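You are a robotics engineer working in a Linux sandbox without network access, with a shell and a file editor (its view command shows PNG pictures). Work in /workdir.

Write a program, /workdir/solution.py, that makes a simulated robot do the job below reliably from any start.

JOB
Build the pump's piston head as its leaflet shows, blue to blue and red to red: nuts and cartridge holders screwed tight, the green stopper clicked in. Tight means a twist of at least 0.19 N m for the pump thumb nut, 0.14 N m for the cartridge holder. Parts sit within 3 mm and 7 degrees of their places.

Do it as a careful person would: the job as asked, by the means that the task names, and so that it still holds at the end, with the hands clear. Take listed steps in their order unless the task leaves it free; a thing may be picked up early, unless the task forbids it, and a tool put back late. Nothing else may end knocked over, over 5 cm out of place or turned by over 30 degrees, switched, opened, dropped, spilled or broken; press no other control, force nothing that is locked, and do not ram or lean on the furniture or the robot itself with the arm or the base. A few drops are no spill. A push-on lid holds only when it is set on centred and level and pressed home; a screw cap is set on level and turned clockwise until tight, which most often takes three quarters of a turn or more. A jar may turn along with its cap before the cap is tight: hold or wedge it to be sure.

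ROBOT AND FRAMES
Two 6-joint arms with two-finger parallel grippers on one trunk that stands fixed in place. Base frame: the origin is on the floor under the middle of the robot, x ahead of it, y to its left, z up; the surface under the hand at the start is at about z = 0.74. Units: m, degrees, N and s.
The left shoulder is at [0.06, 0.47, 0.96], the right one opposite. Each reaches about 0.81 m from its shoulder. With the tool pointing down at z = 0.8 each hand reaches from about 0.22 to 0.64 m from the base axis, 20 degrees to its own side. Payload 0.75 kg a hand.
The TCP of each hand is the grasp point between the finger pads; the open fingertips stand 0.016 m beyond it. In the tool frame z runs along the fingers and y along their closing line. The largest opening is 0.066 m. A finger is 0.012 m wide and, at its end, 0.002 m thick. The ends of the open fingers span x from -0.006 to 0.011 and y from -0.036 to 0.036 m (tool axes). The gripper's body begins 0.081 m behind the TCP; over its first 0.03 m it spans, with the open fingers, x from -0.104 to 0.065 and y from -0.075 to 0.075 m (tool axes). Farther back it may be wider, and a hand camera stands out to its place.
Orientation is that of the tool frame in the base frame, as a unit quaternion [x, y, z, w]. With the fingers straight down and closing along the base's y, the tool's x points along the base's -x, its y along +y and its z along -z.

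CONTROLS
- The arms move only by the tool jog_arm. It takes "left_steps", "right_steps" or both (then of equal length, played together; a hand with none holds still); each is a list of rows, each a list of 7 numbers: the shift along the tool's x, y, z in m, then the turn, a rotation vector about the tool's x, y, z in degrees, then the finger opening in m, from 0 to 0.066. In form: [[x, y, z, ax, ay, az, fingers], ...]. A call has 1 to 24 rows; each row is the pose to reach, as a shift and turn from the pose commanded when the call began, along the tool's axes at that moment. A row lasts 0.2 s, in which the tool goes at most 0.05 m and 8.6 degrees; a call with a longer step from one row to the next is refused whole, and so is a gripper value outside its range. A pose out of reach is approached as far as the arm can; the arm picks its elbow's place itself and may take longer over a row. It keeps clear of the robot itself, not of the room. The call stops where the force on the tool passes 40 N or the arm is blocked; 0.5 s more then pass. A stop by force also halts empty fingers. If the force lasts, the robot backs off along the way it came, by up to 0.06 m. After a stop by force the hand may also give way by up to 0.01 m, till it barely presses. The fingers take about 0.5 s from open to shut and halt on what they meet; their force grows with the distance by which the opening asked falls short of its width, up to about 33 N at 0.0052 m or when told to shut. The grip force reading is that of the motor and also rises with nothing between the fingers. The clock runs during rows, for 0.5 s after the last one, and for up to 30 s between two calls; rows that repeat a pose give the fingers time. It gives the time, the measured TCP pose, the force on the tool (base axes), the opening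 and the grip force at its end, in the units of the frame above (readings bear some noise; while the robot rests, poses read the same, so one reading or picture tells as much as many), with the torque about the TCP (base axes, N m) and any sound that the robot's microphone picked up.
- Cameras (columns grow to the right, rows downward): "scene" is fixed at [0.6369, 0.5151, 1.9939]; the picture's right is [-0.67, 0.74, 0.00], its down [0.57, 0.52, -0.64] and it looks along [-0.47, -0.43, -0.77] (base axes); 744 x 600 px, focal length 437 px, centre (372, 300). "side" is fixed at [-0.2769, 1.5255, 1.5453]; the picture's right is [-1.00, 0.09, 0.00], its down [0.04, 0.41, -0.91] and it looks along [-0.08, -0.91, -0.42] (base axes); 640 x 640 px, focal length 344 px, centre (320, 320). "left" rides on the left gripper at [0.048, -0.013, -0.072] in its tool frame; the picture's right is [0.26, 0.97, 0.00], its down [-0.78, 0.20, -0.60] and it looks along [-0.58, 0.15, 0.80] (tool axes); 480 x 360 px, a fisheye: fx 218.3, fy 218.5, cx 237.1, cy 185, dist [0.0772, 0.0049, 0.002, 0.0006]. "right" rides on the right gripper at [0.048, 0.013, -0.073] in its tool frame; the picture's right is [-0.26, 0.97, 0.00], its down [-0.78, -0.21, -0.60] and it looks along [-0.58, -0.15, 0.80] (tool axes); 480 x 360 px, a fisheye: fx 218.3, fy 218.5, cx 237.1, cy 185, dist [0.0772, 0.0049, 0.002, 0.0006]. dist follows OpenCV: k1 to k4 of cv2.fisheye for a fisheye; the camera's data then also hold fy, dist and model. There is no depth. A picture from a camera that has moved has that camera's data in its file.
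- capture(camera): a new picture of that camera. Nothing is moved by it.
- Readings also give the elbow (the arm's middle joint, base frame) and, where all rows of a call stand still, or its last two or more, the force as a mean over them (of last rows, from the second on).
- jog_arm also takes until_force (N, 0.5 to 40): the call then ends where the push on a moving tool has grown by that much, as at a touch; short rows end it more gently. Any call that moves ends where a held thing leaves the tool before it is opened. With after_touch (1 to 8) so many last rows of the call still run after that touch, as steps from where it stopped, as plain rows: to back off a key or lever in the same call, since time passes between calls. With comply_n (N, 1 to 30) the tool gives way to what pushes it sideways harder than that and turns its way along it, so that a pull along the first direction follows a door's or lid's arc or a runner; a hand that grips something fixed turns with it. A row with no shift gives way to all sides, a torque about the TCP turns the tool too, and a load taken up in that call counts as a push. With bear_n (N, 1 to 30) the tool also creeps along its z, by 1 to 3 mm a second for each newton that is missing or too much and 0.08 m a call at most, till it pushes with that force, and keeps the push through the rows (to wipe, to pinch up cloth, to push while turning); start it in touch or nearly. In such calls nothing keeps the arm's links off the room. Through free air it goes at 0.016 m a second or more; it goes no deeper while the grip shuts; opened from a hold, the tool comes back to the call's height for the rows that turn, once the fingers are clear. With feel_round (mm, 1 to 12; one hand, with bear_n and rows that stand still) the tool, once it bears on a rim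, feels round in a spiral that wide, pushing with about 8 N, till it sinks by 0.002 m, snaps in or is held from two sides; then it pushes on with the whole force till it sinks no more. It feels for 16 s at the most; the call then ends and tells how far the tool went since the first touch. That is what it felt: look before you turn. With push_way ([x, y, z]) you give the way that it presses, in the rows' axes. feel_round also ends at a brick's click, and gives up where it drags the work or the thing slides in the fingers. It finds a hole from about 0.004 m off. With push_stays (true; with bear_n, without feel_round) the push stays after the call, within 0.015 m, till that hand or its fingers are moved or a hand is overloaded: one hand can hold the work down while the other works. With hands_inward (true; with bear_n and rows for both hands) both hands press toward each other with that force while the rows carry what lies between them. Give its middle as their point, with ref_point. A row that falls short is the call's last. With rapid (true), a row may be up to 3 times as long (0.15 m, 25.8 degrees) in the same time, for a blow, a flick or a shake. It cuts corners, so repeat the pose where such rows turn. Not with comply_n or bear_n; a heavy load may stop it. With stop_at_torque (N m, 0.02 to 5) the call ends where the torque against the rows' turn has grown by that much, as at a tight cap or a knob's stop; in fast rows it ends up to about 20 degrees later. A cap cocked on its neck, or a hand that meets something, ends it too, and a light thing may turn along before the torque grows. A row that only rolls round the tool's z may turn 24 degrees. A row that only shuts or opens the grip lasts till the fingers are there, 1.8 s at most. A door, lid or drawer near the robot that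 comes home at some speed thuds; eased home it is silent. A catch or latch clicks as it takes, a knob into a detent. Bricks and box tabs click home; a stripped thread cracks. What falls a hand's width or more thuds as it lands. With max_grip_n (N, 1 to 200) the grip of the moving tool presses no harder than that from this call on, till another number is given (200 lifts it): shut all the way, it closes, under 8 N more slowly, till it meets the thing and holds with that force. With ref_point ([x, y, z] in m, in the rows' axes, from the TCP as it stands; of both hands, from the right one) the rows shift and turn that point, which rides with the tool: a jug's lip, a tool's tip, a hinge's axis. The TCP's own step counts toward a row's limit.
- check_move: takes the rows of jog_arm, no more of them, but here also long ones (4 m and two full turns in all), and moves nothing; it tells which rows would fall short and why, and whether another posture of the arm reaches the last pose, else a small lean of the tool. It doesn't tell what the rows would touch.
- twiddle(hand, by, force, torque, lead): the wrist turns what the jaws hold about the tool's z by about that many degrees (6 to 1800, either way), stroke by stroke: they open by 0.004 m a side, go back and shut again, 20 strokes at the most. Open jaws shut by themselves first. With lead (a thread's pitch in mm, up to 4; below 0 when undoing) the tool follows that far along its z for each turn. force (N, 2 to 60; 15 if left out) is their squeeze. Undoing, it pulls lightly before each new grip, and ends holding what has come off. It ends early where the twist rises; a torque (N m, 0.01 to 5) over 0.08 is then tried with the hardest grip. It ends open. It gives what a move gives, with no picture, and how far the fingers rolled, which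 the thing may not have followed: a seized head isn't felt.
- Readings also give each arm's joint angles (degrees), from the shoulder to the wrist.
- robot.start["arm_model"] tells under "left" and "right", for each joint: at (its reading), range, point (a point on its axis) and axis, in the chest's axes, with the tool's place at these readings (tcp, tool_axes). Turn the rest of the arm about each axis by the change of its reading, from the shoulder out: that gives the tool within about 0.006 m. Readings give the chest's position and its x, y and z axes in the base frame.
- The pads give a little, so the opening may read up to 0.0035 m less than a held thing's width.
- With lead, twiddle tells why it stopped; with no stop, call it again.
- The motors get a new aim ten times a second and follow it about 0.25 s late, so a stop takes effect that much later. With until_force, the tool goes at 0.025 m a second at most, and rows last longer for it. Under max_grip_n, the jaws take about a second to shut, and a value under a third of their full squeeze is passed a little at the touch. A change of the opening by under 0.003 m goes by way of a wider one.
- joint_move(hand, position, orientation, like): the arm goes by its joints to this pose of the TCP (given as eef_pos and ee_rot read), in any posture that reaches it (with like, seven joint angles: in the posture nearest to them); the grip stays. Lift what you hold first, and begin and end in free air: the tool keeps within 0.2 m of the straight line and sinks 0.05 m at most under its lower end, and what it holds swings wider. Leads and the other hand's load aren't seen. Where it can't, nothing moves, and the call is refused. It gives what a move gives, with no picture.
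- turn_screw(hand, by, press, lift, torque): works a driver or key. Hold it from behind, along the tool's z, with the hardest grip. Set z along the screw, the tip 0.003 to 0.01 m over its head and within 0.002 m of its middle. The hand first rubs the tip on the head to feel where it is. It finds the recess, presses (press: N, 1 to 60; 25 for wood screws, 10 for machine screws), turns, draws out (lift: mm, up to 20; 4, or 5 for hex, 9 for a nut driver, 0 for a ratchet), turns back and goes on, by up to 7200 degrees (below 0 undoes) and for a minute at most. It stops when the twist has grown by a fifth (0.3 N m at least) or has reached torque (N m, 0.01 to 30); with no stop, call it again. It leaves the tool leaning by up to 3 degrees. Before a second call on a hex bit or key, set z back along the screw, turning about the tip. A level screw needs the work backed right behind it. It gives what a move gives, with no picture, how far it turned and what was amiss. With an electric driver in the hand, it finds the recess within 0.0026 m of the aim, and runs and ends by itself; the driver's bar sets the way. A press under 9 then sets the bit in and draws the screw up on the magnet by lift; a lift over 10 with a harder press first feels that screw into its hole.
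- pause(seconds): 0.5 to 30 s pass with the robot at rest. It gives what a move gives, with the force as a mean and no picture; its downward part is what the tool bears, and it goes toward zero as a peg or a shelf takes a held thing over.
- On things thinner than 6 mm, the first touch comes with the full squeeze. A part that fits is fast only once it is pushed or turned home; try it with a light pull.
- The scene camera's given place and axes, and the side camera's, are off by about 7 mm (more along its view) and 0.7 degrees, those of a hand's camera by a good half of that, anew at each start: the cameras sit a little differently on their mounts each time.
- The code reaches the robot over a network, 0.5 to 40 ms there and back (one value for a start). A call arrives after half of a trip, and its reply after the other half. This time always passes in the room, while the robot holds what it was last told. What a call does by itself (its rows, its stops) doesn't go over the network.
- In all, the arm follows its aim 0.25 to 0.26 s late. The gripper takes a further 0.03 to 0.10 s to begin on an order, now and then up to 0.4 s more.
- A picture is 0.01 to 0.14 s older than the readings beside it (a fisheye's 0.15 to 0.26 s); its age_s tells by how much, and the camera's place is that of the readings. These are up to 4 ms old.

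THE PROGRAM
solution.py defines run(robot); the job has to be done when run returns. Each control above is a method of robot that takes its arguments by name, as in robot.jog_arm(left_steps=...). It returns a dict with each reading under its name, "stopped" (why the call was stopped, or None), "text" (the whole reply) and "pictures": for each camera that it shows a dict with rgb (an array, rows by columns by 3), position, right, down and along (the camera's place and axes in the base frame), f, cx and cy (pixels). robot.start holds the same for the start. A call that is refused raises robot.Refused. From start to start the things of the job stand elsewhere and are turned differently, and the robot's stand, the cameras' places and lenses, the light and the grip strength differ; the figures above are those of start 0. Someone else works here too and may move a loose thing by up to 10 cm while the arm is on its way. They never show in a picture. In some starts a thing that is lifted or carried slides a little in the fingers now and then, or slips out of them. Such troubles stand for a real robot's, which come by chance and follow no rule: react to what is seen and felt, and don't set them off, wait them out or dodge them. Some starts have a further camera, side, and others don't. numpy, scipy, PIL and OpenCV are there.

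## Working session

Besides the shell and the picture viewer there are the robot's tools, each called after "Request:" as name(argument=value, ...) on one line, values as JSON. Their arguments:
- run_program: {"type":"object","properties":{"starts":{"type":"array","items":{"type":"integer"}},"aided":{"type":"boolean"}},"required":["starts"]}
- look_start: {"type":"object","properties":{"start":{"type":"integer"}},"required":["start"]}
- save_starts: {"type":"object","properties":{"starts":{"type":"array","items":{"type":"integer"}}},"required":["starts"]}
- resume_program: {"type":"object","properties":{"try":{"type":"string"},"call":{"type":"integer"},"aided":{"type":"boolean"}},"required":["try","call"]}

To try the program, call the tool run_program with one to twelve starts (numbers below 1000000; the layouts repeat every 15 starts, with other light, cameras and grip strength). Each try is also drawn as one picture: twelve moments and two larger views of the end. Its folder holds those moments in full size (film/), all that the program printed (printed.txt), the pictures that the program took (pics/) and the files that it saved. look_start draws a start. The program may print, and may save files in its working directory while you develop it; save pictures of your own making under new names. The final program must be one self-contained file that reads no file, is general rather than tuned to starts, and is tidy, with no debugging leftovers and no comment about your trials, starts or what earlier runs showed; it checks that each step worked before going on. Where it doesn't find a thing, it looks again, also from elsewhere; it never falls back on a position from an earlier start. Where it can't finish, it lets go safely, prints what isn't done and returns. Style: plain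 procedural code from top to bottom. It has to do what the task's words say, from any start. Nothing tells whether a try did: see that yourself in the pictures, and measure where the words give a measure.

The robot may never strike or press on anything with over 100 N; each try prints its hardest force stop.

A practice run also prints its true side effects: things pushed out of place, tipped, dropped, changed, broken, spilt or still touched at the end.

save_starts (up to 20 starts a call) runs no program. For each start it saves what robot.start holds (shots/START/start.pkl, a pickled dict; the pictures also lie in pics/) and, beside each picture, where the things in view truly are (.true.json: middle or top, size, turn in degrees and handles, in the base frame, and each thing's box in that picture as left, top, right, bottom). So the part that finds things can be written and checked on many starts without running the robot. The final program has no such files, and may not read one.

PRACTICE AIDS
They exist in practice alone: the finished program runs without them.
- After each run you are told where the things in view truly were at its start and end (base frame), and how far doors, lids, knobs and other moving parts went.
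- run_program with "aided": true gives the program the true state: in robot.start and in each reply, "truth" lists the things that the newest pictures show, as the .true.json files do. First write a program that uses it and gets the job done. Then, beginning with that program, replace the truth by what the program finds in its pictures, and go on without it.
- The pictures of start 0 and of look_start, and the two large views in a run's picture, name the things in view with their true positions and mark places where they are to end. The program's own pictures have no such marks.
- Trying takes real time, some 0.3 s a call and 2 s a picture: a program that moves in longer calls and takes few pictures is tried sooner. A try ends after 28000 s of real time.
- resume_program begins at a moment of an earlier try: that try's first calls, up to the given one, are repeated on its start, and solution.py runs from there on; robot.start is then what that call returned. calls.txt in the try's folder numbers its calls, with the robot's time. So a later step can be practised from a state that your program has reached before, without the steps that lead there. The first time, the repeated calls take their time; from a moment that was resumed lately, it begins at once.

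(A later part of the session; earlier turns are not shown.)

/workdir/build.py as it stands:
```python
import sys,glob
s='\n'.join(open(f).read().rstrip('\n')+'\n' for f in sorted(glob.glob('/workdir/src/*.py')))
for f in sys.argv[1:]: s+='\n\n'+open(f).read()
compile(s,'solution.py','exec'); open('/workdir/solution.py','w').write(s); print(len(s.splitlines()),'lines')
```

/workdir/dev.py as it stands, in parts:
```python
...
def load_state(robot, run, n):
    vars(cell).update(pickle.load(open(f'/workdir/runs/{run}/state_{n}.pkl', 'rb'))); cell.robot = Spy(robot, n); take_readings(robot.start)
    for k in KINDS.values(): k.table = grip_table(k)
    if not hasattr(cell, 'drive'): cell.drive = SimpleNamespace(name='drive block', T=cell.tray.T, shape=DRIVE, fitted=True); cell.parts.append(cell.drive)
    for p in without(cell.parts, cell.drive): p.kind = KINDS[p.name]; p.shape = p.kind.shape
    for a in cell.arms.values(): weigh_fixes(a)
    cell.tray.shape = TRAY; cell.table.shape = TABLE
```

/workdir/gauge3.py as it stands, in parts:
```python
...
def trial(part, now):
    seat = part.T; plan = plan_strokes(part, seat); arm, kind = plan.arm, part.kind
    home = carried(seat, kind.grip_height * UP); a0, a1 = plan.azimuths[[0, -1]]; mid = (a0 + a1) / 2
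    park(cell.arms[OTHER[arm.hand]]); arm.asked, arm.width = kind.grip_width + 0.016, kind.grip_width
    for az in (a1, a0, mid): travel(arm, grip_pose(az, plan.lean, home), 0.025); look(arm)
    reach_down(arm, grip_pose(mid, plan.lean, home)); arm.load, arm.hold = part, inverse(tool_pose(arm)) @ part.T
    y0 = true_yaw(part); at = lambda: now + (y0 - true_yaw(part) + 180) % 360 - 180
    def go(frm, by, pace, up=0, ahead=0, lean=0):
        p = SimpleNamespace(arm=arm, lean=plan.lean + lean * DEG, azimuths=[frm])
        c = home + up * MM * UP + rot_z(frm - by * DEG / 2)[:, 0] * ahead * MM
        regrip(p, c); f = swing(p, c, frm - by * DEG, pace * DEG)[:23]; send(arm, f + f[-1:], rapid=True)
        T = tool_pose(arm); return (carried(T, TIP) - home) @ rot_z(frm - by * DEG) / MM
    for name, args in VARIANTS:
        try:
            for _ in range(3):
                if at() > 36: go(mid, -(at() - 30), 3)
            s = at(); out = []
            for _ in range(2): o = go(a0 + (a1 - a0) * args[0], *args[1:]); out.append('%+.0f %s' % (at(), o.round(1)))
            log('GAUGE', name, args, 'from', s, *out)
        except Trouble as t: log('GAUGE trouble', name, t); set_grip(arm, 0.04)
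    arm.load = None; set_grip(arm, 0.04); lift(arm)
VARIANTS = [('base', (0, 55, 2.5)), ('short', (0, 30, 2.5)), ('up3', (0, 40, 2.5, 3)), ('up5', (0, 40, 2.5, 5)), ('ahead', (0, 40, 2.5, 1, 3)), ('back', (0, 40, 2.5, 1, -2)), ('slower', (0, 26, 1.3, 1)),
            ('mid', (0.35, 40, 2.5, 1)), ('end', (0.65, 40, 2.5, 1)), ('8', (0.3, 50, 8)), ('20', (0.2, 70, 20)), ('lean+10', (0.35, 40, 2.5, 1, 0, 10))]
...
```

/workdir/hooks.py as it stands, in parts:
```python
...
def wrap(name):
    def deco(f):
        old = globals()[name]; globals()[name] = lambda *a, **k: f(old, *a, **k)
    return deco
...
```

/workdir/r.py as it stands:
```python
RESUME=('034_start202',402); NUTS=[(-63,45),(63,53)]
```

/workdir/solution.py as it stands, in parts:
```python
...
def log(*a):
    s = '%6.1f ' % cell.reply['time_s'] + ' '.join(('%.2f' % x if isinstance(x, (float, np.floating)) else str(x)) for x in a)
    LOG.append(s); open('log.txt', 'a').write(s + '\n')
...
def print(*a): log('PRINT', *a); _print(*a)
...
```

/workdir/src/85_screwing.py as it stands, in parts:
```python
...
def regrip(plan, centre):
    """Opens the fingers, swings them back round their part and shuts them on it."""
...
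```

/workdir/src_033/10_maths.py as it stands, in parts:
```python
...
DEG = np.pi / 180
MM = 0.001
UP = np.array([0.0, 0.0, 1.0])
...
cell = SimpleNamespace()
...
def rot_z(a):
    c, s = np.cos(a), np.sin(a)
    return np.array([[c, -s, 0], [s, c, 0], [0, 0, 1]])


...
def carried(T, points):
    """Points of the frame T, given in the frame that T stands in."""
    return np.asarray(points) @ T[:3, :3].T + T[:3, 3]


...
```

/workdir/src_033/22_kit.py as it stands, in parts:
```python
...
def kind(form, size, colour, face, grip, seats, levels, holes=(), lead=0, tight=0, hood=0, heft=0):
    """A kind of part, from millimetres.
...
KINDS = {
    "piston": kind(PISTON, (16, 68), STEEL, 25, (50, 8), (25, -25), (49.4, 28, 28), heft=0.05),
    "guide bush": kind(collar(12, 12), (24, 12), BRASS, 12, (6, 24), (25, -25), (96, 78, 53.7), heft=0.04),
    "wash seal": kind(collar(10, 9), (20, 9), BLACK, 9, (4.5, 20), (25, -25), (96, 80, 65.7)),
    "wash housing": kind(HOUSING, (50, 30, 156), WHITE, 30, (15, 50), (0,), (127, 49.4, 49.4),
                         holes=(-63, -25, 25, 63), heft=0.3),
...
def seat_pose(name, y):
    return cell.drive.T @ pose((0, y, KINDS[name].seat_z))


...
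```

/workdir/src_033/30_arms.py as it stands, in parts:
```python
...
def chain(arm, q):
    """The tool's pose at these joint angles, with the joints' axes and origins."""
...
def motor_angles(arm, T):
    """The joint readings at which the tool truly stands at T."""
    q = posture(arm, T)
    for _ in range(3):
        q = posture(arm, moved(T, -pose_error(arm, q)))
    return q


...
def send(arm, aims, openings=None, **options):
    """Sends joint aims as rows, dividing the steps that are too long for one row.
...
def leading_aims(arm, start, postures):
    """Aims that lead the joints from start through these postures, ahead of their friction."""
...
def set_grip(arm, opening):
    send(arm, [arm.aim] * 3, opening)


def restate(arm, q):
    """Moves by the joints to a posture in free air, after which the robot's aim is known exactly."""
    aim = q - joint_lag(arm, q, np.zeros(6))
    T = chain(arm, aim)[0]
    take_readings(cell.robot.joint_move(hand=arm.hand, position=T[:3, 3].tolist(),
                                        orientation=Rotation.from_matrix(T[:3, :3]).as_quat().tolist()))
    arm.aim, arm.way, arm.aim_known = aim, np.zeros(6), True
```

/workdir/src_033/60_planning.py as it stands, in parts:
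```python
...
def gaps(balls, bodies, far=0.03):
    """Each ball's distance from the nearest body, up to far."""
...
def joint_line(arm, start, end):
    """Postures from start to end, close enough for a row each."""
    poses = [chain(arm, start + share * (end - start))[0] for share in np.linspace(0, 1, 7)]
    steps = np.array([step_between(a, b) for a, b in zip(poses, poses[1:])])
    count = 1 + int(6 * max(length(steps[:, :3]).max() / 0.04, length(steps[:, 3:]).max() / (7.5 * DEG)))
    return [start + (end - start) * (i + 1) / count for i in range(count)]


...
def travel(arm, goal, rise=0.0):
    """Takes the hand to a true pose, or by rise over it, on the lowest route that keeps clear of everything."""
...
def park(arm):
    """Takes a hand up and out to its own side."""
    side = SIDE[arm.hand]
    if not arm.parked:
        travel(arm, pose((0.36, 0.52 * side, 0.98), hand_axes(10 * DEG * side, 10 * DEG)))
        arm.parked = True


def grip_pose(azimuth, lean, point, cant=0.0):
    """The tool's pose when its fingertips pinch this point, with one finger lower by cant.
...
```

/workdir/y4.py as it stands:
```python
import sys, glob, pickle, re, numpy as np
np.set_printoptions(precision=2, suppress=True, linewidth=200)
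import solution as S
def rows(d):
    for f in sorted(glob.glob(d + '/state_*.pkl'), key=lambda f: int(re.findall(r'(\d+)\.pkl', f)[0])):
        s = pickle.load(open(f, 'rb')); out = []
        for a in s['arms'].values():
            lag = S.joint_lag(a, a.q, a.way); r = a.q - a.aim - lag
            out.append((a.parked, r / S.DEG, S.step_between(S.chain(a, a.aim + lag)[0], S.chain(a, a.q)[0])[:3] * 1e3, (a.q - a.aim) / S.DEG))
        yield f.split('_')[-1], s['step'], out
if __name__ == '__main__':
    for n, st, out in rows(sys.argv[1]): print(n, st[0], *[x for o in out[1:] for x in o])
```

```bash
cd /workdir && cat > y5.py <<'E'
import sys, glob, re, numpy as np
np.set_printoptions(precision=2, suppress=True, linewidth=200)
import solution as S
# joint lag explained by the force reading: residual of q-aim at regrips
out = []
for run in sys.argv[1:]:
  for d in sorted(glob.glob('runs/%s_*' % run)):
    cur = None
    for l in open(d + '/log.txt'):
        if 'STROKES' in l: cur = []; out.append((d[5:], l.split()[2:4], cur))
        m = re.search(r'regrip \[(.*?)\] \[(.*?)\].*q-aim \[(.*?)\]', l)
        if m: cur.append(np.r_[np.array(m.group(2).split(), float), np.array(m.group(3).split(), float)])
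for hand, s in (('left', -1), ('right', 1)):
    B = [(o[0], np.array(o[2])) for o in out if o[1][0] == hand and o[2]]
    rad = lambda a: a[:, 0] * 0.75 + s * a[:, 1] * 0.66
    A = np.vstack([b[1] for b in B]); X = lambda a: np.c_[rad(a), a[:, 2], np.ones(len(a))]
    c = np.linalg.lstsq(X(A), A[:, 4:6], rcond=None)[0]; print(hand, c.T)
    r = np.array([np.median(b[1][:, 4:6] - X(b[1]) @ c, 0) for b in B]); print('elbow pct', np.percentile(r[:, 1], (0, 5, 25, 50, 75, 95, 100)), 'shoulder', np.percentile(r[:, 0], (0, 5, 25, 50, 75, 95, 100)))
    for b, x in zip(B, r):
        if abs(x[1]) > 0.3 or abs(x[0]) > 0.6: print('  ', b[0], x)
E
python3 y5.py 028 030 034
```

```text
left [[ 0.    0.    0.66]
 [ 0.01 -0.08  0.85]]
elbow pct [-0.53 -0.43 -0.21 -0.04  0.2   1.24  2.24] shoulder [-1.29 -0.64 -0.12 -0.01  0.07  0.19  0.44]
   030_start169 [-0.02 -0.53]
   030_start170 [ 0.06 -0.34]
   030_start173 [-0.3   0.42]
   030_start177 [-1.29  2.24]
   030_start178 [ 0.06 -0.41]
   030_start179 [-0.58  1.21]
   034_start197 [ 0.44 -0.31]
   034_start197 [ 0.26 -0.47]
   034_start199 [0.06 0.36]
   034_start200 [-0.82  1.32]
right [[ 0.02 -0.03  1.03]
 [ 0.02 -0.15  0.93]]
elbow pct [-1.21 -0.84 -0.17  0.18  0.54  0.85  1.68] shoulder [-1.33 -0.76 -0.39 -0.15  0.05  0.64  1.51]
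   030_start166 [ 0.45 -0.61]
   030_start170 [-0.52  0.43]
   030_start171 [-0.25  0.6 ]
   030_start173 [-0.92  0.86]
   030_start174 [ 1.51 -0.83]
   030_start174 [-0.44  0.59]
   030_start177 [-0.6   0.84]
   030_start177 [-0.15  0.5 ]
   030_start178 [-0.4   0.34]
   034_start195 [ 0.84 -1.21]
   034_start195 [-0.39  0.63]
   034_start196 [-1.33  1.68]
   034_start199 [-0.27  0.47]
   034_start199 [-0.55  0.72]
   034_start200 [-0.39  0.61]
   034_start200 [ 0.37 -0.84]
   034_start202 [ 0.33 -0.48]
   034_start202 [-0.06 -0.31]
```

```bash
cd /workdir && for r in 030_start177 030_start179 034_start200; do echo $r; grep -A7 "STROKES left" runs/$r/log.txt | grep "STROKES\|glide\|regrip" | cut -c1-150; done; cat > y6.py <<'E'
import sys, glob, re, numpy as np
np.set_printoptions(precision=1, suppress=True, linewidth=200)
G = []
for run in sys.argv[1:]:
  for d in sorted(glob.glob('runs/%s_*' % run)):
    on = None
    for l in open(d + '/log.txt'):
        if 'STROKES' in l: on = l.split()[2]
        m = re.search(r'glide \[(.*?)\]', l)
        if m and on: G.append((d[5:], on, np.array(m.group(1).split(), float)[:3])); on = None
print(np.percentile([np.hypot(*g[2][:2]) for g in G], (50, 90, 97, 100)))
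for g in G:
    if np.hypot(*g[2][:2]) > 3.3: print(*g)
E
python3 y6.py 024 028 030 034
```

```text
030_start177
 421.8 STROKES left 30.00 [  30. -110.] lags [ 0.05  0.11  0.13 -0.1 ]
 438.1    glide [ 0.31  1.17 -1.29  0.2   0.2  -0.32] F [ 2.3 -1.5  3.3] w 42.0
 441.5     regrip [2.09 0.57 4.12] [-4.9  6.2  1.7] dq [ 0.03  0.12 -0.83 -0.06  0.58  0.31] q-aim [ 0.12  0.68  0.23 -0.17  0.19  0.29] way [-1.  1. 
 451.4     regrip [2.09 1.34 3.49] [-12.1  14.8   0.7] dq [ 0.14  0.08 -0.72 -0.28  0.59  0.19] q-aim [ 0.23  0.65  0.34 -0.38  0.2   0.18] way [-1.  
 461.7     regrip [1.59 0.81 3.12] [ 3.6 -3.6  6.8] dq [ 0.05 -0.02 -0.42 -0.18  0.36  0.15] q-aim [ 0.13  0.55  0.64 -0.29 -0.03  0.14] way [-1.  1. 
 925.5 STROKES left 30.00 [  10. -100.] lags [-0.24  0.41 -0.34  0.57]
 939.6    glide [-1.61  0.86 -5.38  0.44  0.4  -0.3 ] F [ 1.5 -1.9  2.7] w 41.9
 942.7     regrip [-0.68 -0.15  0.56] [-8.7 12.5 -0.8] dq [-0.15 -0.65  1.31 -0.07 -0.71 -0.23] q-aim [-0.06 -0.68  2.69 -0.18 -1.12 -0.14] way [-1.  
 952.2     regrip [-0.38 -0.28 -0.79] [-8.7 11.2  0. ] dq [-0.13 -0.57  1.41 -0.06 -0.92 -0.35] q-aim [-0.04 -0.6   2.8  -0.16 -1.33 -0.26] way [-1.  
 960.6     regrip [-0.46 -0.24 -1.9 ] [-8.2 10.5 -0.3] dq [-0.14 -0.71  1.92  0.03 -1.35 -0.38] q-aim [-0.05 -0.73  3.3  -0.08 -1.76 -0.29] way [-1.  
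030_start179
 376.7 STROKES left 30.00 [  30. -100.] lags [-0.1   0.05  0.14 -0.02]
 392.4    glide [-0.56 -0.7  -2.27 -0.31  0.36  0.1 ] F [-2.1  2.6  1.7] w 41.7
 396.3     regrip [2.83 1.56 2.72] [-6.9  7.6  0.2] dq [ 0.13  0.18 -0.67 -0.03  0.42  0.16] q-aim [ 0.32  0.72  0.32 -0.13  0.16  0.35] way [-1.  1. 
 405.4     regrip [1.97 0.89 2.72] [-12.5  14.   -0.1] dq [ 0.04 -0.17  0.   -0.03 -0.04 -0.06] q-aim [ 0.23  0.36  1.   -0.12 -0.3   0.13] way [-1.  
 415.5     regrip [1.51 0.55 1.6 ] [-8.9  8.2  0.9] dq [-0.03  0.29 -0.68 -0.02  0.53 -0.21] q-aim [ 0.15  0.83  0.31 -0.12  0.27 -0.02] way [-1.  1. 
 966.2 STROKES left 35.00 [ 20. -90.] lags [-0.15  0.38 -0.29  0.39]
 980.8    glide [-1.12 -0.1  -2.87  0.23  0.4  -0.19] F [ 2.4 -1.6  3.8] w 42.1
 984.1     regrip [-0.47 -0.06 -1.05] [-9.5 10.5  0.5] dq [-0.17 -0.43  1.21 -0.01 -0.6  -0.59] q-aim [-0.18 -0.36  2.56 -0.11 -0.97 -0.43] way [-1.  
 994.0     regrip [-0.54 -0.63 -1.23] [ 3.  -3.8  3. ] dq [-0.17 -0.7   1.73 -0.09 -1.11 -0.47] q-aim [-0.18 -0.62  3.09 -0.19 -1.49 -0.31] way [-1.  
1002.3     regrip [ 0.2  -0.17 -0.96] [-0.6  0.8  1.3] dq [-0.1  -0.16  0.62 -0.18 -0.34 -0.21] q-aim [-0.11 -0.09  1.98 -0.27 -0.71 -0.04] way [-1.  
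1133.4 STROKES left 30.00 [-20. -70.] lags [-0.11  0.38 -0.36  0.48]
1149.3    glide [ 1.79  1.03 -1.49  0.16  0.07  0.14] F [ 3.3 -2.9  3.2] w 42.1
1152.8     regrip [ 2.58 -1.41  0.27] [ 2.8 -4.3  6.8] dq [ 0.05  0.46 -0.76 -0.21  0.28  0.19] q-aim [ 0.07  0.58  0.68 -0.3  -0.05  0.4 ] way [-1.  
1157.8     regrip [ 1.56 -1.24  0.  ] [ 4.  -4.7  6.4] dq [-0.05  0.28 -0.37 -0.    0.2  -0.03] q-aim [-0.03  0.4   1.07 -0.09 -0.13  0.18] way [-1.  
034_start200
 401.9 STROKES left 40.00 [ 20. -90.] lags [ 0.08  0.28 -0.16  0.26]
 417.2    glide [-0.42  0.95 -0.73  0.17  0.33  0.08] F [ 2.4 -2.7  3.7] w 42.2
 420.6     regrip [2.76 1.02 3.26] [-14.6  17.6  -0.3] dq [ 0.02  0.23 -0.78  0.02  0.54  0.2 ] q-aim [ 0.13  0.56  0.44 -0.27  0.15  0.24] way [-1.  
 430.4     regrip [2.51 1.1  2.46] [-14.9  17.   -0.2] dq [ 0.03  0.1  -0.4  -0.01  0.31  0.07] q-aim [ 0.13  0.43  0.81 -0.3  -0.08  0.12] way [-1.  
1088.2 STROKES left 50.00 [ 10. -90.] lags [-0.14  0.45 -0.41  0.33]
1103.5    glide [-0.79 -0.53 -1.41  0.12  0.33 -0.08] F [ 2.1 -2.3  3.1] w 41.8
1107.0     regrip [0.47 0.48 0.09] [-13.7  17.2  -0.2] dq [-0.03 -0.31  0.55 -0.59 -0.06 -0.35] q-aim [ 0.01 -0.25  1.91 -0.4  -0.5  -0.32] way [-1.  
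1118.5     regrip [0.13 0.29 0.3 ] [-13.   17.5  -0.5] dq [-0.12 -0.02 -0.03 -0.57  0.44  0.01] q-aim [-0.08  0.04  1.33 -0.37 -0.01  0.04] way [-1.  
[1.1 2.  2.4 5.8]
034_start196 right [-5.8  0.5 -1.2]
```

```bash
cd /workdir && cat > gauge4.py <<'E'
def probe(arm, tag):
    q = arm.aim.copy(); out = []
    for s in (1, -1):
        send(arm, [q + s * 2.5 * DEG * np.array([1, 1, -1, 1, 1, 1])] * 2 + [q] * 2); out.append((arm.q - arm.aim) / DEG)
    log('GAUGE', tag, np.mean(out, 0), 'fric', (out[0] - out[1]) / 2, 'q', (arm.q / DEG).round())
@wrap('run')
def _(old, robot):
    load_state(robot, *RESUME)
    try:
        arm = cell.arms['right']; park(cell.arms['left']); kind = KINDS['thumb nut']
        home = carried(seat_pose('thumb nut', -0.063), kind.grip_height * UP); arm.asked = 0.042
        G = lambda a: grip_pose(a * DEG, 25 * DEG, home)
        travel(arm, G(45), 0.05); probe(arm, 'as is')
        restate(arm, arm.q); probe(arm, 'restated')
        travel(arm, G(-20), 0.025); log('GAUGE last', arm.aim / DEG, (arm.q - arm.aim) / DEG); travel(arm, G(45), 0.05); probe(arm, 'after last')
        travel(arm, G(110), 0.025); log('GAUGE first', arm.aim / DEG, (arm.q - arm.aim) / DEG); travel(arm, G(45), 0.05); probe(arm, 'after first')
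        for e in (48, 44, 40, 36, 32):
            q = arm.aim.copy(); far = q + (e * DEG - q[2]) * np.array([0, -0.5, 1, 0, -0.5, 0]); arm.aim_known = False
            send(arm, joint_line(arm, q, far) + [far] * 2); log('GAUGE far', arm.aim / DEG, (arm.q - arm.aim) / DEG); send(arm, joint_line(arm, far, q)); probe(arm, 'after %d' % e)
    except Exception: log(traceback.format_exc())
E
echo "RESUME=('034_start196',360)" > r.py; python3 build.py dev.py hooks.py gauge4.py r.py
```

```text
1975 lines
```

Request:
resume_program(try="034_start196", call=360)

```text
start 196: the program ran to its end; ended at 689 s after 35 calls; force stops 0; side effects: none; picture: runs/036_start196/film.png
truly, at the start (base frame, m): pump piston middle [0.44, 0.3, 0.78], turned -90.0 degrees; guide bush middle [0.358, 0.211, 0.752], turned -160.0 degrees; wash seal middle [0.487, 0.312, 0.75], turned 11.0 degrees; piston seal middle [0.359, 0.139, 0.75], turned 139.0 degrees; pump piston middle [0.44, 0.25, 0.78], turned -90.0 degrees; guide bush middle [0.59, -0.086, 0.752], turned -100.0 degrees; wash seal middle [0.478, 0.199, 0.75], turned 52.0 degrees; piston seal middle [0.368, 0.081, 0.75], turned 46.0 degrees; wash housing middle [0.552, 0.261, 0.761], turned 81.0 degrees; pump head middle [0.54, -0.225, 0.767], turned -90.0 degrees; inlet check cartridge middle [0.462, -0.141, 0.762], turned 63.0 degrees; outlet check cartridge middle [0.322, 0.054, 0.762], turned 21.0 degrees; pump thumb nut middle [0.559, 0.149, 0.754], turned 70.0 degrees; cartridge holder middle [0.273, -0.117, 0.759], turned -117.0 degrees; pump thumb nut middle [0.281, 0.141, 0.748], turned -137.0 degrees; cartridge holder middle [0.406, -0.237, 0.765], turned -13.0 degrees
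truly, at the end (base frame, m): pump piston middle [0.505, -0.025, 0.808], turned -69.0 degrees; guide bush middle [0.506, 0.025, 0.806], turned -151.0 degrees; pump piston middle [0.505, 0.025, 0.808], turned -117.0 degrees; wash housing middle [0.505, 0.0, 0.811], turned 90.0 degrees; pump head middle [0.505, 0.0, 0.847], turned -90.0 degrees; inlet check cartridge middle [0.462, -0.141, 0.762], turned 63.0 degrees; outlet check cartridge middle [0.322, 0.054, 0.762], turned 21.0 degrees; pump thumb nut middle [0.505, 0.063, 0.868], turned 12.0 degrees; cartridge holder middle [0.273, -0.117, 0.759], turned -117.0 degrees; pump thumb nut middle [0.281, 0.141, 0.748], turned -137.0 degrees; cartridge holder middle [0.406, -0.237, 0.765], turned -13.0 degrees; purge stopper middle [0.395, -0.037, 0.776], turned -49.0 degrees; pump drive block middle [0.505, 0.0, 0.809], turned -90.0 degrees; pump kit tray middle [0.455, 0.0, 0.752], turned -90.0 degrees; piston head leaflet middle [0.768, -0.047, 0.873], turned -94.0 degrees
```

```bash
cd /workdir && cut -c1-220 runs/036_start196/log.txt
```

```text
 643.6 GAUGE as is [ 0.15  0.14  1.98  0.15 -0.2  -0.23] fric [ 0.26  1.   -0.13  0.05 -0.03  0.3 ] q [41. 34. 66.  3. 55. -4.]
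 647.0 GAUGE restated [-0.07  1.53  0.36  0.03  0.09 -0.24] fric [ 0.08  0.97 -0.57  0.44  0.42  0.05] q [41. 34. 67.  3. 55. -5.]
 650.0 GAUGE last [ 49.73  50.51  40.84 -23.01  80.64  73.3 ] [-0.1   0.5   0.66  0.32 -0.04 -0.5 ]
 656.2 GAUGE after last [-0.16  1.2   1.12  0.1  -0.15 -0.33] fric [ 0.14  1.   -0.01  0.09 -0.01 -0.  ] q [41. 33. 66.  3. 55. -4.]
 659.1 GAUGE first [ 33.77  52.57  36.79  25.84  84.9  -77.23] [ 0.2   0.41  0.71 -0.34 -0.28  0.22]
 664.7 GAUGE after first [ 0.15  1.67  0.24 -0.14  0.2   0.18] fric [ 0.07  1.12 -0.44  0.35  0.35 -0.11] q [42. 33. 65.  2. 55. -3.]
 665.8 GAUGE far [41.45 41.15 48.    2.58 63.79 -3.38] [ 0.14  0.67  0.66 -0.38 -0.04  0.38]
 669.2 GAUGE after 48 [0.17 1.51 0.45 0.02 0.07 0.13] fric [ 0.06  1.15 -0.49  0.21  0.26 -0.05] q [42. 33. 66.  2. 55. -3.]
 670.5 GAUGE far [41.45 43.15 44.    2.58 65.79 -3.38] [ 0.1   0.72  0.4   0.11 -0.03  0.08]
 674.3 GAUGE after 44 [ 0.09  1.34  0.28 -0.18  0.43  0.23] fric [ 0.13  1.08 -0.41 -0.11  0.39  0.15] q [41. 33. 65.  3. 56. -3.]
 675.6 GAUGE far [41.45 45.15 40.    2.58 67.79 -3.38] [-0.03  0.32  0.91  0.02  0.03  0.08]
 679.2 GAUGE after 40 [ 0.13  1.67  0.08 -0.18  0.45  0.13] fric [ 0.28  1.21 -0.41 -0.01  0.07  0.35] q [41. 33. 65.  2. 56. -4.]
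 680.5 GAUGE far [41.45 47.15 36.    2.58 69.79 -3.38] [-0.1  -0.48  2.7   0.05 -1.23 -0.11]
 684.1 GAUGE after 36 [ 0.04  1.93  0.25 -0.07 -0.19  0.13] fric [ 0.19  1.15 -0.22  0.    0.08  0.15] q [41. 34. 65.  3. 55. -3.]
 685.4 GAUGE far [41.45 49.15 32.    2.58 71.79 -3.38] [-0.11  0.01  1.4  -0.06 -0.42 -0.01]
 688.9 GAUGE after 32 [ 0.12  1.3   1.06 -0.09 -0.24  0.13] fric [ 0.15  0.9   0.2   0.31 -0.05  0.15] q [41. 33. 65.  2. 55. -3.]
```

```bash
cd /workdir && cat > y7.py <<'E'
from y4 import *
A = []
for run in sys.argv[1:]:
  for d in sorted(glob.glob('runs/%s_*' % run)):
    for n, st, out in rows(d):
        for h, o in zip('LR', out):
            if o[0]: A.append((d[5:], n[:-4], st[0], h, o[2], o[3]))
M = np.array([np.linalg.norm(a[4]) for a in A]); print(len(A), np.percentile(M, (50, 90, 97, 99, 100)))
for a, m in zip(A, M):
    if m > 4.5: print(*a)
E
python3 y7.py 028 030 031 034 | head -50
```

```text
549 [3.07 4.74 5.48 5.84 6.73]
028_start150 579 cartridge holder R [-3.3   1.53  4.62] [ 0.18  0.49  0.11 -0.22  0.26  0.2 ]
028_start150 635 stopper L [-3.24  0.49  3.2 ] [-0.13  0.61  0.31  0.24 -0.08 -0.11]
028_start151 424 inlet cartridge L [-3.02  0.8   3.52] [ 0.1   0.43  0.39 -0.06 -0.05  0.19]
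028_start151 442 outlet cartridge L [-3.02  0.8   3.52] [ 0.1   0.43  0.39 -0.06 -0.05  0.19]
028_start151 461 cartridge holder L [-3.02  0.8   3.52] [ 0.1   0.43  0.39 -0.06 -0.05  0.19]
028_start151 531 cartridge holder R [-3.57 -1.28  4.16] [0.02 0.43 0.32 0.03 0.06 0.04]
028_start151 583 stopper L [-2.46  0.35  4.11] [-0.02  0.48  0.16 -0.07  0.22  0.09]
028_start152 310 thumb nut R [-3.72 -1.17  2.56] [-0.    0.58  0.38 -0.11 -0.11 -0.12]
028_start152 392 inlet cartridge R [-3.72 -1.17  2.56] [-0.    0.58  0.38 -0.11 -0.11 -0.12]
028_start153 470 inlet cartridge L [-4.4  -0.59  1.08] [ 0.2   0.17  0.7  -0.17 -0.18  0.43]
028_start153 547 outlet cartridge L [-4.4  -0.49  1.08] [ 0.21  0.17  0.7  -0.16 -0.19  0.43]
028_start153 622 cartridge holder R [-4.38  2.14  2.03] [0.19 0.44 0.41 0.06 0.02 0.17]
028_start153 694 stopper R [-5.1  1.1 -0.1] [-0.2   0.64  0.37  0.31 -0.16 -0.3 ]
028_start155 355 thumb nut R [-2.59 -0.8   4.2 ] [-0.07  0.32  0.3  -0.05  0.09 -0.32]
028_start155 424 inlet cartridge L [-2.66 -1.03  4.44] [-0.09  0.35  0.42 -0.01  0.04 -0.11]
028_start155 590 stopper L [-2.87 -0.87  3.56] [-0.16  0.62  0.23  0.14  0.14 -0.22]
028_start159 239 thumb nut L [-3.47  1.77  2.54] [-0.1   0.73  0.21  0.15  0.26  0.13]
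028_start159 315 thumb nut R [-3.55 -0.98  2.81] [-0.48  0.82 -0.06  0.23  0.25 -0.72]
028_start159 375 inlet cartridge L [-3.49  1.91  2.29] [ 0.1   0.44  0.67 -0.05 -0.25  0.03]
028_start159 395 outlet cartridge L [-3.66  1.82  2.37] [ 0.09  0.41  0.68 -0.06 -0.22  0.03]
028_start159 416 cartridge holder L [-3.66  1.82  2.37] [ 0.09  0.41  0.68 -0.06 -0.22  0.03]
028_start159 470 cartridge holder L [-3.66  1.73  2.46] [ 0.08  0.39  0.68 -0.07 -0.21  0.02]
028_start159 521 stopper L [-3.66  1.73  2.46] [ 0.08  0.39  0.68 -0.07 -0.21  0.02]
028_start160 116 wash seal R [-4.94  0.2  -2.57] [ 0.32  0.94  0.65 -0.15 -0.31  0.2 ]
028_start160 135 wash seal R [-5.32  0.2  -1.49] [ 0.32  0.67  0.7  -0.16 -0.3   0.29]
028_start160 155 wash housing R [-5.34  0.07 -0.51] [ 0.28  0.49  0.69 -0.13 -0.31  0.3 ]
028_start160 522 cartridge holder R [-5.95 -1.74  1.01] [ 0.02  0.25  0.6  -0.22 -0.1   0.01]
028_start160 597 stopper L [-2.72  0.08  5.85] [ 0.43  0.48  0.04 -0.19  0.46  0.54]
028_start163 427 inlet cartridge L [-3.45  0.74  2.94] [-0.02  0.51  0.26 -0.11  0.06  0.32]
028_start163 446 outlet cartridge L [-3.45  0.74  2.94] [-0.02  0.51  0.26 -0.11  0.06  0.32]
028_start163 464 cartridge holder L [-3.45  0.74  2.94] [-0.02  0.51  0.26 -0.11  0.06  0.32]
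028_start163 522 cartridge holder L [-3.44  0.74  3.03] [-0.02  0.49  0.26 -0.11  0.07  0.32]
028_start163 579 stopper L [-3.44  0.74  3.03] [-0.02  0.49  0.26 -0.1   0.07  0.32]
028_start164 97 guide bush R [-3.68 -0.93  2.82] [ 0.12  0.63 -0.18 -0.09  0.51 -0.09]
028_start164 117 wash seal R [-3.68 -0.83  3.31] [ 0.13  0.54 -0.18 -0.08  0.51 -0.09]
028_start164 137 wash seal R [-3.68 -0.84  3.4 ] [ 0.13  0.52 -0.19 -0.08  0.52 -0.08]
028_start164 155 wash housing R [-3.68 -0.84  3.5 ] [ 0.13  0.51 -0.19 -0.08  0.52 -0.08]
028_start164 647 outlet cartridge R [-4.42 -2.7   0.4 ] [-0.32  0.89  0.1   0.14  0.25 -0.64]
028_start164 796 cartridge holder R [-5.15 -1.87  2.46] [-0.2   0.09  0.67  0.09 -0.01 -0.27]
028_start164 876 stopper R [-5.52 -2.03  3.26] [-0.36 -0.04  0.51  0.09  0.26 -0.48]
030_start166 602 stopper L [-4.03  0.95  2.41] [-0.09  0.5   0.31 -0.03  0.04 -0.01]
030_start167 522 cartridge holder R [-4.27  0.23  2.52] [-0.12  0.56  0.16  0.05  0.16 -0.17]
030_start167 593 stopper R [-4.26  0.14  2.62] [-0.13  0.55  0.15  0.05  0.16 -0.26]
030_start169 560 stopper L [-4.83  1.02  0.72] [ 0.11  0.54  0.22 -0.03  0.14  0.1 ]
030_start170 345 thumb nut R [-2.99 -0.77  4.74] [ 0.11  0.31  0.   -0.19  0.44  0.28]
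030_start170 417 inlet cartridge L [-3.2  -1.44  2.88] [-0.02  0.65  0.31 -0.14  0.07  0.05]
030_start170 569 stopper L [-4.08 -0.48  2.35] [ 0.21  0.52  0.4  -0.14 -0.09  0.15]
030_start173 312 thumb nut R [-4.45 -0.89  3.22] [-0.04  0.56  0.12 -0.02  0.32 -0.16]
030_start174 363 inlet cartridge L [-3.46 -0.74  3.17] [0.04 0.49 0.14 0.03 0.42 0.2 ]
```

```bash
cd /workdir && cat > y8.py <<'E'
import sys, glob, re, collections, numpy as np
C = collections.Counter(); gaps = []
for run in sys.argv[1:]:
  for d in sorted(glob.glob('runs/%s_*' % run)):
    s = None
    for l in list(open(d + '/log.txt')) + ['STATE']:
        if 'STATE' in l and s is not None:
            C[re.sub(r'^[|q]*', '', s)] += 1; gaps.append(g); s = None
        if 'STROKES' in l and s is None: s = ''
        if s is None: continue
        if 'stroke quick' in l: s += 'Q' if 'True' in l else 'q'
        if 'stroke slow' in l and ' 1.50 ' not in l: s += 'S' if 'True' in l else 's'
        if 'SEATED' in l: s += '|'; g = float(re.findall(r'\[(.*?)\]', l)[-1].split()[2])
for k, n in C.most_common(): print(n, k)
print(np.percentile(gaps, (0, 2, 10, 50, 90, 98, 100)))
E
python3 y8.py 022 023 024 028 030 034
```

```text
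207 QS|
26 QsS|
5 QssS|
3 
2 QS|QS|
1 QS|QS|QS|QS|QS|QS|QS|QS|QS|QS|QS|QS|QS|QS|QS|QS|QS|QS|QS|QS|QS|QS|QS|QS|QS|QS|QS|QS|QS|QS|QS|QS|QS||QS|QS|QS|QS|QS|QS|QS|QS|QS|QS|QS|QS|QS|
1 QsssQssS|
1 QsssQsS|
[-1.54  -1.131 -0.775 -0.075  0.355  1.22   8.45 ]
```

```bash
cd /workdir && grep -B1 "FIT inlet" runs/034_start200/log.txt; python3 - <<'E'
import re
s=open('gauge3.py').read()
s=re.sub(r"VARIANTS = .*?\n@wrap", """VARIANTS = [('a%d u%d' % (a, u), (0.32, 40, 2.5, u, a)) for a, u in ((0, -1), (2, -1), (4, -1), (6, -1), (2, 1), (4, 1), (6, 1), (2, -3), (4, -3), (0, -1))]
@wrap""", s, flags=re.S)
s=s.replace("if at() > 36: go(mid, -(at() - 30), 3)", "if at() > 40: go(mid, -(at() - 30), 3, -1, 3)")
open('gauge3.py','w').write(s)
E
n=$(grep -B1 "FIT inlet" runs/034_start200/log.txt | head -1 | awk '{print $3}'); echo "RESUME=('034_start200',$n); NUTS=[(63,51),(-63,55)]" > r.py; cat r.py; python3 build.py dev.py hooks.py gauge3.py r.py
```

```text
 940.5 STATE 413
 940.5 FIT inlet cartridge 0.03
RESUME=('034_start200',413); NUTS=[(63,51),(-63,55)]
1988 lines
```

Request:
resume_program(try="034_start200", call=413, aided=true)

```text
start 200: the program ran to its end; ended at 1605 s after 223 calls; force stops 0; side effects: none; picture: runs/037_start200/film.png
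truly, at the start (base frame, m): pump piston middle [0.49, 0.3, 0.78], turned -90.0 degrees; guide bush middle [0.401, 0.128, 0.752], turned 27.0 degrees; wash seal middle [0.426, 0.329, 0.75], turned -80.0 degrees; piston seal middle [0.37, 0.325, 0.75], turned -46.0 degrees; pump piston middle [0.49, 0.25, 0.78], turned -90.0 degrees; guide bush middle [0.323, 0.152, 0.746], turned -3.0 degrees; wash seal middle [0.454, 0.084, 0.75], turned 56.0 degrees; piston seal middle [0.532, 0.26, 0.75], turned 66.0 degrees; wash housing middle [0.59, 0.225, 0.761], turned -90.0 degrees; pump head middle [0.59, -0.225, 0.767], turned -90.0 degrees; inlet check cartridge middle [0.444, 0.011, 0.762], turned 16.0 degrees; outlet check cartridge middle [0.445, -0.094, 0.762], turned 117.0 degrees; pump thumb nut middle [0.328, -0.024, 0.748], turned -82.0 degrees; cartridge holder middle [0.393, -0.053, 0.765], turned -122.0 degrees; pump thumb nut middle [0.437, -0.294, 0.754], turned 42.0 degrees; cartridge holder middle [0.39, -0.103, 0.765], turned -29.0 degrees
truly, at the end (base frame, m): wash housing middle [0.552, -0.004, 0.811], turned -92.0 degrees; pump head middle [0.553, -0.004, 0.847], turned -92.0 degrees; outlet check cartridge middle [0.444, -0.096, 0.762], turned 117.0 degrees; pump thumb nut middle [0.555, 0.059, 0.868], turned -160.0 degrees; cartridge holder middle [0.391, 0.041, 0.765], turned -94.0 degrees; pump thumb nut middle [0.55, -0.067, 0.868], turned -56.0 degrees; cartridge holder middle [0.389, -0.105, 0.765], turned -29.0 degrees; purge stopper middle [0.639, -0.266, 0.776], turned -34.0 degrees; pump drive block middle [0.553, -0.004, 0.809], turned -92.0 degrees; pump kit tray middle [0.504, -0.002, 0.752], turned -90.0 degrees; piston head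 leaflet middle [0.798, 0.018, 0.873], turned -84.0 degrees
```

```bash
cd /workdir && grep -h "GAUGE\|STROKES\|Error\|line \|crack" runs/037_start200/log.txt | cut -c1-200
```

```text
 940.5 STROKES left 40.00 [ 20. -90.] lags [ 0.07  0.28 -0.13  0.14]
 989.6 GAUGE a0 u-1 (0.32, 40, 2.5, -1, 0) from 50.00 +52 [-1.1  0.2 -1.9] +53 [-0.4  0.5  0.1]
1019.3 GAUGE a2 u-1 (0.32, 40, 2.5, -1, 2) from 52.00 +53 [3.7 0.6 1.8] +53 [3.2 0.7 0. ]
1048.9 GAUGE a4 u-1 (0.32, 40, 2.5, -1, 4) from 52.00 +53 [6.2 0.7 2.2] +54 [ 5.2  0.6 -0.1]
1080.0 GAUGE a6 u-1 (0.32, 40, 2.5, -1, 6) from 52.00 +53 [9.  0.7 1.8] +54 [8.4 0.9 0.5]
1111.0 GAUGE a2 u1 (0.32, 40, 2.5, 1, 2) from 52.00 +53 [4.5 0.6 4.4] +53 [3.6 0.3 2.1]
1140.8 GAUGE a4 u1 (0.32, 40, 2.5, 1, 4) from 52.00 +53 [5.5 0.6 3.9] +53 [5.6 0.8 2. ]
1170.7 GAUGE a6 u1 (0.32, 40, 2.5, 1, 6) from 52.00 +53 [8.8 0.6 2.8] +53 [8.3 0.9 2. ]
1200.3 GAUGE a2 u-3 (0.32, 40, 2.5, -3, 2) from 52.00 +54 [ 4.4  0.5 -0.3] +55 [ 3.6  0.5 -2.2]
1231.3 GAUGE a4 u-3 (0.32, 40, 2.5, -3, 4) from 53.00 +54 [6.2 0.6 0.3] +55 [ 4.7  0.2 -2.6]
1262.2 GAUGE a0 u-1 (0.32, 40, 2.5, -1, 0) from 54.00 +54 [2.2 0.4 2.3] +55 [-0.3  0.4 -0.1]
1264.9 STROKES right 45.00 [100. -20.] lags [-0.04  0.12  0.    0.26]
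1317.2 GAUGE a0 u-1 (0.32, 40, 2.5, -1, 0) from 53.00 +53 [2.2 0.2 1.3] +54 [3.  0.5 1.2]
1348.8 GAUGE a2 u-1 (0.32, 40, 2.5, -1, 2) from 52.00 +53 [5.1 0.2 1.2] +53 [4.6 0.5 1.1]
1380.3 GAUGE a4 u-1 (0.32, 40, 2.5, -1, 4) from 52.00 +53 [10.6  1.1  3.1] +54 [10.5  1.   3.1]
1412.0 GAUGE a6 u-1 (0.32, 40, 2.5, -1, 6) from 53.00 +54 [13.2  0.7  2.8] +55 [13.2  0.4  2.4]
1443.4 GAUGE a2 u1 (0.32, 40, 2.5, 1, 2) from 53.00 +54 [8.  0.5 4.5] +55 [9.3 0.1 3.8]
1475.5 GAUGE a4 u1 (0.32, 40, 2.5, 1, 4) from 53.00 +54 [10.8  0.3  4.9] +55 [11.2 -0.4  4.4]
1507.1 GAUGE a6 u1 (0.32, 40, 2.5, 1, 6) from 54.00 +55 [12.9 -0.1  4.7] +56 [13.  -0.3  4.5]
1538.8 GAUGE a2 u-3 (0.32, 40, 2.5, -3, 2) from 54.00 +55 [ 9.4 -0.5  0.3] +56 [ 8.5 -0.2 -0.3]
1570.4 GAUGE a4 u-3 (0.32, 40, 2.5, -3, 4) from 55.00 +55 [11.3 -1.4 -0.2] +56 [10.7 -1.5 -0.7]
1602.5 GAUGE a0 u-1 (0.32, 40, 2.5, -1, 0) from 55.00 +56 [ 7.4 -0.8  2.6] +57 [ 7.1 -1.2  1.9]
```

```bash
cd /workdir && python3 - <<'E'
s=open('gauge3.py').read()
a=s.index("    for name, args in VARIANTS"); b=s.index("    arm.load = None; set_grip")
s=s[:a]+'''    for shut in (0, 1, 1):
        res = []
        for sgn in (1, -1):
            frm = mid + sgn * 18 * DEG; p = SimpleNamespace(arm=arm, lean=plan.lean, azimuths=[frm]); c = home + rot_z(mid)[:, 0] * 2 * MM - MM * UP
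            regrip(p, c); out = []
            if not shut: set_grip(arm, 0.036)
            for k in (15, 20, 25, 30, 35):
                send(arm, leading_aims(arm, arm.q, [motor_angles(arm, grip_pose(frm - sgn * a * DEG, plan.lean, c)) for a in np.arange(2.5 if k == 15 else k - 2.5, k + 1, 2.5)]))
                out.append(-np.array(cell.reply[arm.hand + '_ft_torque']) @ chain(arm, arm.q)[0][:3, 2])
            res.append(np.mean(out[1:])); log('GAUGE', shut, sgn, at(), np.round(out, 2))
        log('GAUGE half-difference / cos', (res[0] - res[1]) / 2 / np.cos(plan.lean))
'''+s[b:]
open('gauge5.py','w').write(s)
E
python3 build.py dev.py hooks.py gauge5.py r.py
```

```text
1991 lines
```

Request:
resume_program(try="034_start200", call=413, aided=true)

```text
start 200: the program ran to its end; ended at 1084 s after 97 calls; force stops 0; side effects: none; picture: runs/038_start200/film.png
truly, at the start (base frame, m): pump piston middle [0.49, 0.3, 0.78], turned -90.0 degrees; guide bush middle [0.401, 0.128, 0.752], turned 27.0 degrees; wash seal middle [0.426, 0.329, 0.75], turned -80.0 degrees; piston seal middle [0.37, 0.325, 0.75], turned -46.0 degrees; pump piston middle [0.49, 0.25, 0.78], turned -90.0 degrees; guide bush middle [0.323, 0.152, 0.746], turned -3.0 degrees; wash seal middle [0.454, 0.084, 0.75], turned 56.0 degrees; piston seal middle [0.532, 0.26, 0.75], turned 66.0 degrees; wash housing middle [0.59, 0.225, 0.761], turned -90.0 degrees; pump head middle [0.59, -0.225, 0.767], turned -90.0 degrees; inlet check cartridge middle [0.444, 0.011, 0.762], turned 16.0 degrees; outlet check cartridge middle [0.445, -0.094, 0.762], turned 117.0 degrees; pump thumb nut middle [0.328, -0.024, 0.748], turned -82.0 degrees; cartridge holder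 middle [0.393, -0.053, 0.765], turned -122.0 degrees; pump thumb nut middle [0.437, -0.294, 0.754], turned 42.0 degrees; cartridge holder middle [0.39, -0.103, 0.765], turned -29.0 degrees
truly, at the end (base frame, m): wash housing middle [0.556, 0.0, 0.811], turned -91.0 degrees; pump head middle [0.556, 0.0, 0.847], turned -90.0 degrees; inlet check cartridge middle [0.445, 0.011, 0.762], turned 16.0 degrees; outlet check cartridge middle [0.446, -0.094, 0.762], turned 117.0 degrees; pump thumb nut middle [0.556, 0.063, 0.868], turned -134.0 degrees; cartridge holder middle [0.392, 0.043, 0.765], turned -94.0 degrees; pump thumb nut middle [0.555, -0.063, 0.868], turned -53.0 degrees; cartridge holder middle [0.391, -0.103, 0.765], turned -29.0 degrees; purge stopper middle [0.641, -0.264, 0.776], turned -34.0 degrees; pump drive block middle [0.556, 0.0, 0.809], turned -90.0 degrees; pump kit tray middle [0.506, 0.0, 0.752], turned -90.0 degrees; piston head leaflet middle [0.798, 0.018, 0.873], turned -84.0 degrees
```

```bash
cd /workdir && grep -h "GAUGE\|STROKES\|Error\|line \|crack" runs/038_start200/log.txt | cut -c1-200; echo "RESUME=('034_start202',402); NUTS=[(-63,45),(63,53)]" > r.py; python3 build.py dev.py hooks.py gauge5.py r.py
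```

```text
 940.5 STROKES left 40.00 [ 20. -90.] lags [ 0.07  0.28 -0.13  0.14]
 968.5 GAUGE 0 1 51.00 [-0.08 -0.03 -0.04 -0.03 -0.04]
 977.3 GAUGE 0 -1 51.00 [0.05 0.02 0.03 0.02 0.02]
 977.3 GAUGE half-difference / cos -0.04
 985.3 GAUGE 1 1 52.00 [-0.11 -0.12 -0.    0.28  0.28]
 992.8 GAUGE 1 -1 30.00 [-0.23 -0.19 -0.17 -0.21 -0.28]
 992.8 GAUGE half-difference / cos 0.21
1000.5 GAUGE 1 1 51.00 [0.25 0.28 0.32 0.36 0.3 ]
1008.0 GAUGE 1 -1 30.00 [-0.2  -0.21 -0.22 -0.19 -0.17]
1008.0 GAUGE half-difference / cos 0.34
1010.4 STROKES right 45.00 [100. -20.] lags [-0.05  0.12  0.    0.26]
1040.5 GAUGE 0 1 55.00 [-0.03 -0.01 -0.   -0.03 -0.  ]
1049.4 GAUGE 0 -1 55.00 [0.04 0.03 0.04 0.01 0.05]
1049.4 GAUGE half-difference / cos -0.03
1057.3 GAUGE 1 1 56.00 [0.13 0.06 0.07 0.07 0.  ]
1065.4 GAUGE 1 -1 55.00 [-0.07 -0.06  0.03  0.01 -0.01]
1065.4 GAUGE half-difference / cos 0.04
1073.4 GAUGE 1 1 56.00 [ 0.19  0.09 -0.01  0.06 -0.02]
1081.6 GAUGE 1 -1 55.00 [-0.05 -0.01 -0.01  0.02 -0.  ]
1081.6 GAUGE half-difference / cos 0.02
1991 lines
```

Request:
resume_program(try="034_start202", call=402, aided=true)

```text
start 202: the program ran to its end; ended at 1016 s after 96 calls; force stops 0; side effects: none; picture: runs/039_start202/film.png
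truly, at the start (base frame, m): pump piston middle [0.44, 0.3, 0.78], turned -90.0 degrees; guide bush middle [0.335, 0.198, 0.752], turned -161.0 degrees; wash seal middle [0.485, 0.291, 0.75], turned -125.0 degrees; piston seal middle [0.275, -0.125, 0.744], turned 62.0 degrees; pump piston middle [0.44, 0.25, 0.78], turned -90.0 degrees; guide bush middle [0.384, 0.264, 0.752], turned 158.0 degrees; wash seal middle [0.48, 0.16, 0.75], turned 163.0 degrees; piston seal middle [0.326, 0.299, 0.75], turned -83.0 degrees; wash housing middle [0.555, 0.198, 0.761], turned 94.0 degrees; pump head middle [0.512, -0.189, 0.767], turned 113.0 degrees; inlet check cartridge middle [0.384, -0.104, 0.762], turned 170.0 degrees; outlet check cartridge middle [0.281, -0.07, 0.756], turned 121.0 degrees; pump thumb nut middle [0.284, -0.227, 0.751], turned -3.0 degrees; cartridge holder middle [0.313, -0.02, 0.765], turned -113.0 degrees; pump thumb nut middle [0.285, 0.126, 0.75], turned -75.0 degrees; cartridge holder middle [0.366, -0.047, 0.765], turned -21.0 degrees
truly, at the end (base frame, m): wash housing middle [0.505, 0.0, 0.811], turned 90.0 degrees; pump head middle [0.505, 0.0, 0.847], turned -90.0 degrees; inlet check cartridge middle [0.384, -0.104, 0.762], turned 170.0 degrees; outlet check cartridge middle [0.281, -0.07, 0.756], turned 121.0 degrees; pump thumb nut middle [0.505, -0.063, 0.868], turned -179.0 degrees; cartridge holder middle [0.313, -0.02, 0.765], turned -114.0 degrees; pump thumb nut middle [0.505, 0.063, 0.868], turned 37.0 degrees; cartridge holder middle [0.366, -0.047, 0.765], turned -21.0 degrees; purge stopper middle [0.421, -0.237, 0.776], turned -77.0 degrees; pump drive block middle [0.505, 0.0, 0.809], turned -90.0 degrees; pump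 kit tray middle [0.455, 0.0, 0.752], turned -90.0 degrees; piston head leaflet middle [0.749, -0.064, 0.873], turned -94.0 degrees
```

```bash
cd /workdir && grep -h "GAUGE\|STROKES\|Error\|line \|crack" runs/039_start202/log.txt | cut -c1-200
```

```text
 873.1 STROKES right 25.00 [110. -20.] lags [-0.09 -0.09  0.06  0.08]
 897.4 GAUGE 0 1 45.00 [-0.   -0.02  0.01 -0.02 -0.05]
 907.2 GAUGE 0 -1 45.00 [-0.01  0.03  0.06  0.06  0.01]
 907.2 GAUGE half-difference / cos -0.03
 915.5 GAUGE 1 1 45.00 [ 0.2   0.1   0.02 -0.03 -0.1 ]
 923.2 GAUGE 1 -1 45.00 [-0.19 -0.11 -0.08 -0.04  0.05]
 923.2 GAUGE half-difference / cos 0.02
 931.0 GAUGE 1 1 45.00 [ 0.17  0.09  0.03  0.04 -0.03]
 938.6 GAUGE 1 -1 44.00 [-0.21 -0.14 -0.02  0.   -0.01]
 938.6 GAUGE half-difference / cos 0.04
 941.9 STROKES left 30.00 [  20. -110.] lags [-0.07  0.15  0.06 -0.15]
 972.1 GAUGE 0 1 53.00 [-0.03  0.01  0.03 -0.03 -0.  ]
 981.9 GAUGE 0 -1 53.00 [0.03 0.   0.05 0.   0.02]
 981.9 GAUGE half-difference / cos -0.01
 989.8 GAUGE 1 1 54.00 [-0.   -0.08  0.04  0.28  0.2 ]
 997.5 GAUGE 1 -1 31.00 [-0.24 -0.26 -0.27 -0.12 -0.05]
 997.5 GAUGE half-difference / cos 0.16
1005.1 GAUGE 1 1 51.00 [0.16 0.25 0.29 0.28 0.24]
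1012.7 GAUGE 1 -1 31.00 [-0.28 -0.27 -0.27 -0.09 -0.18]
1012.7 GAUGE half-difference / cos 0.27
```

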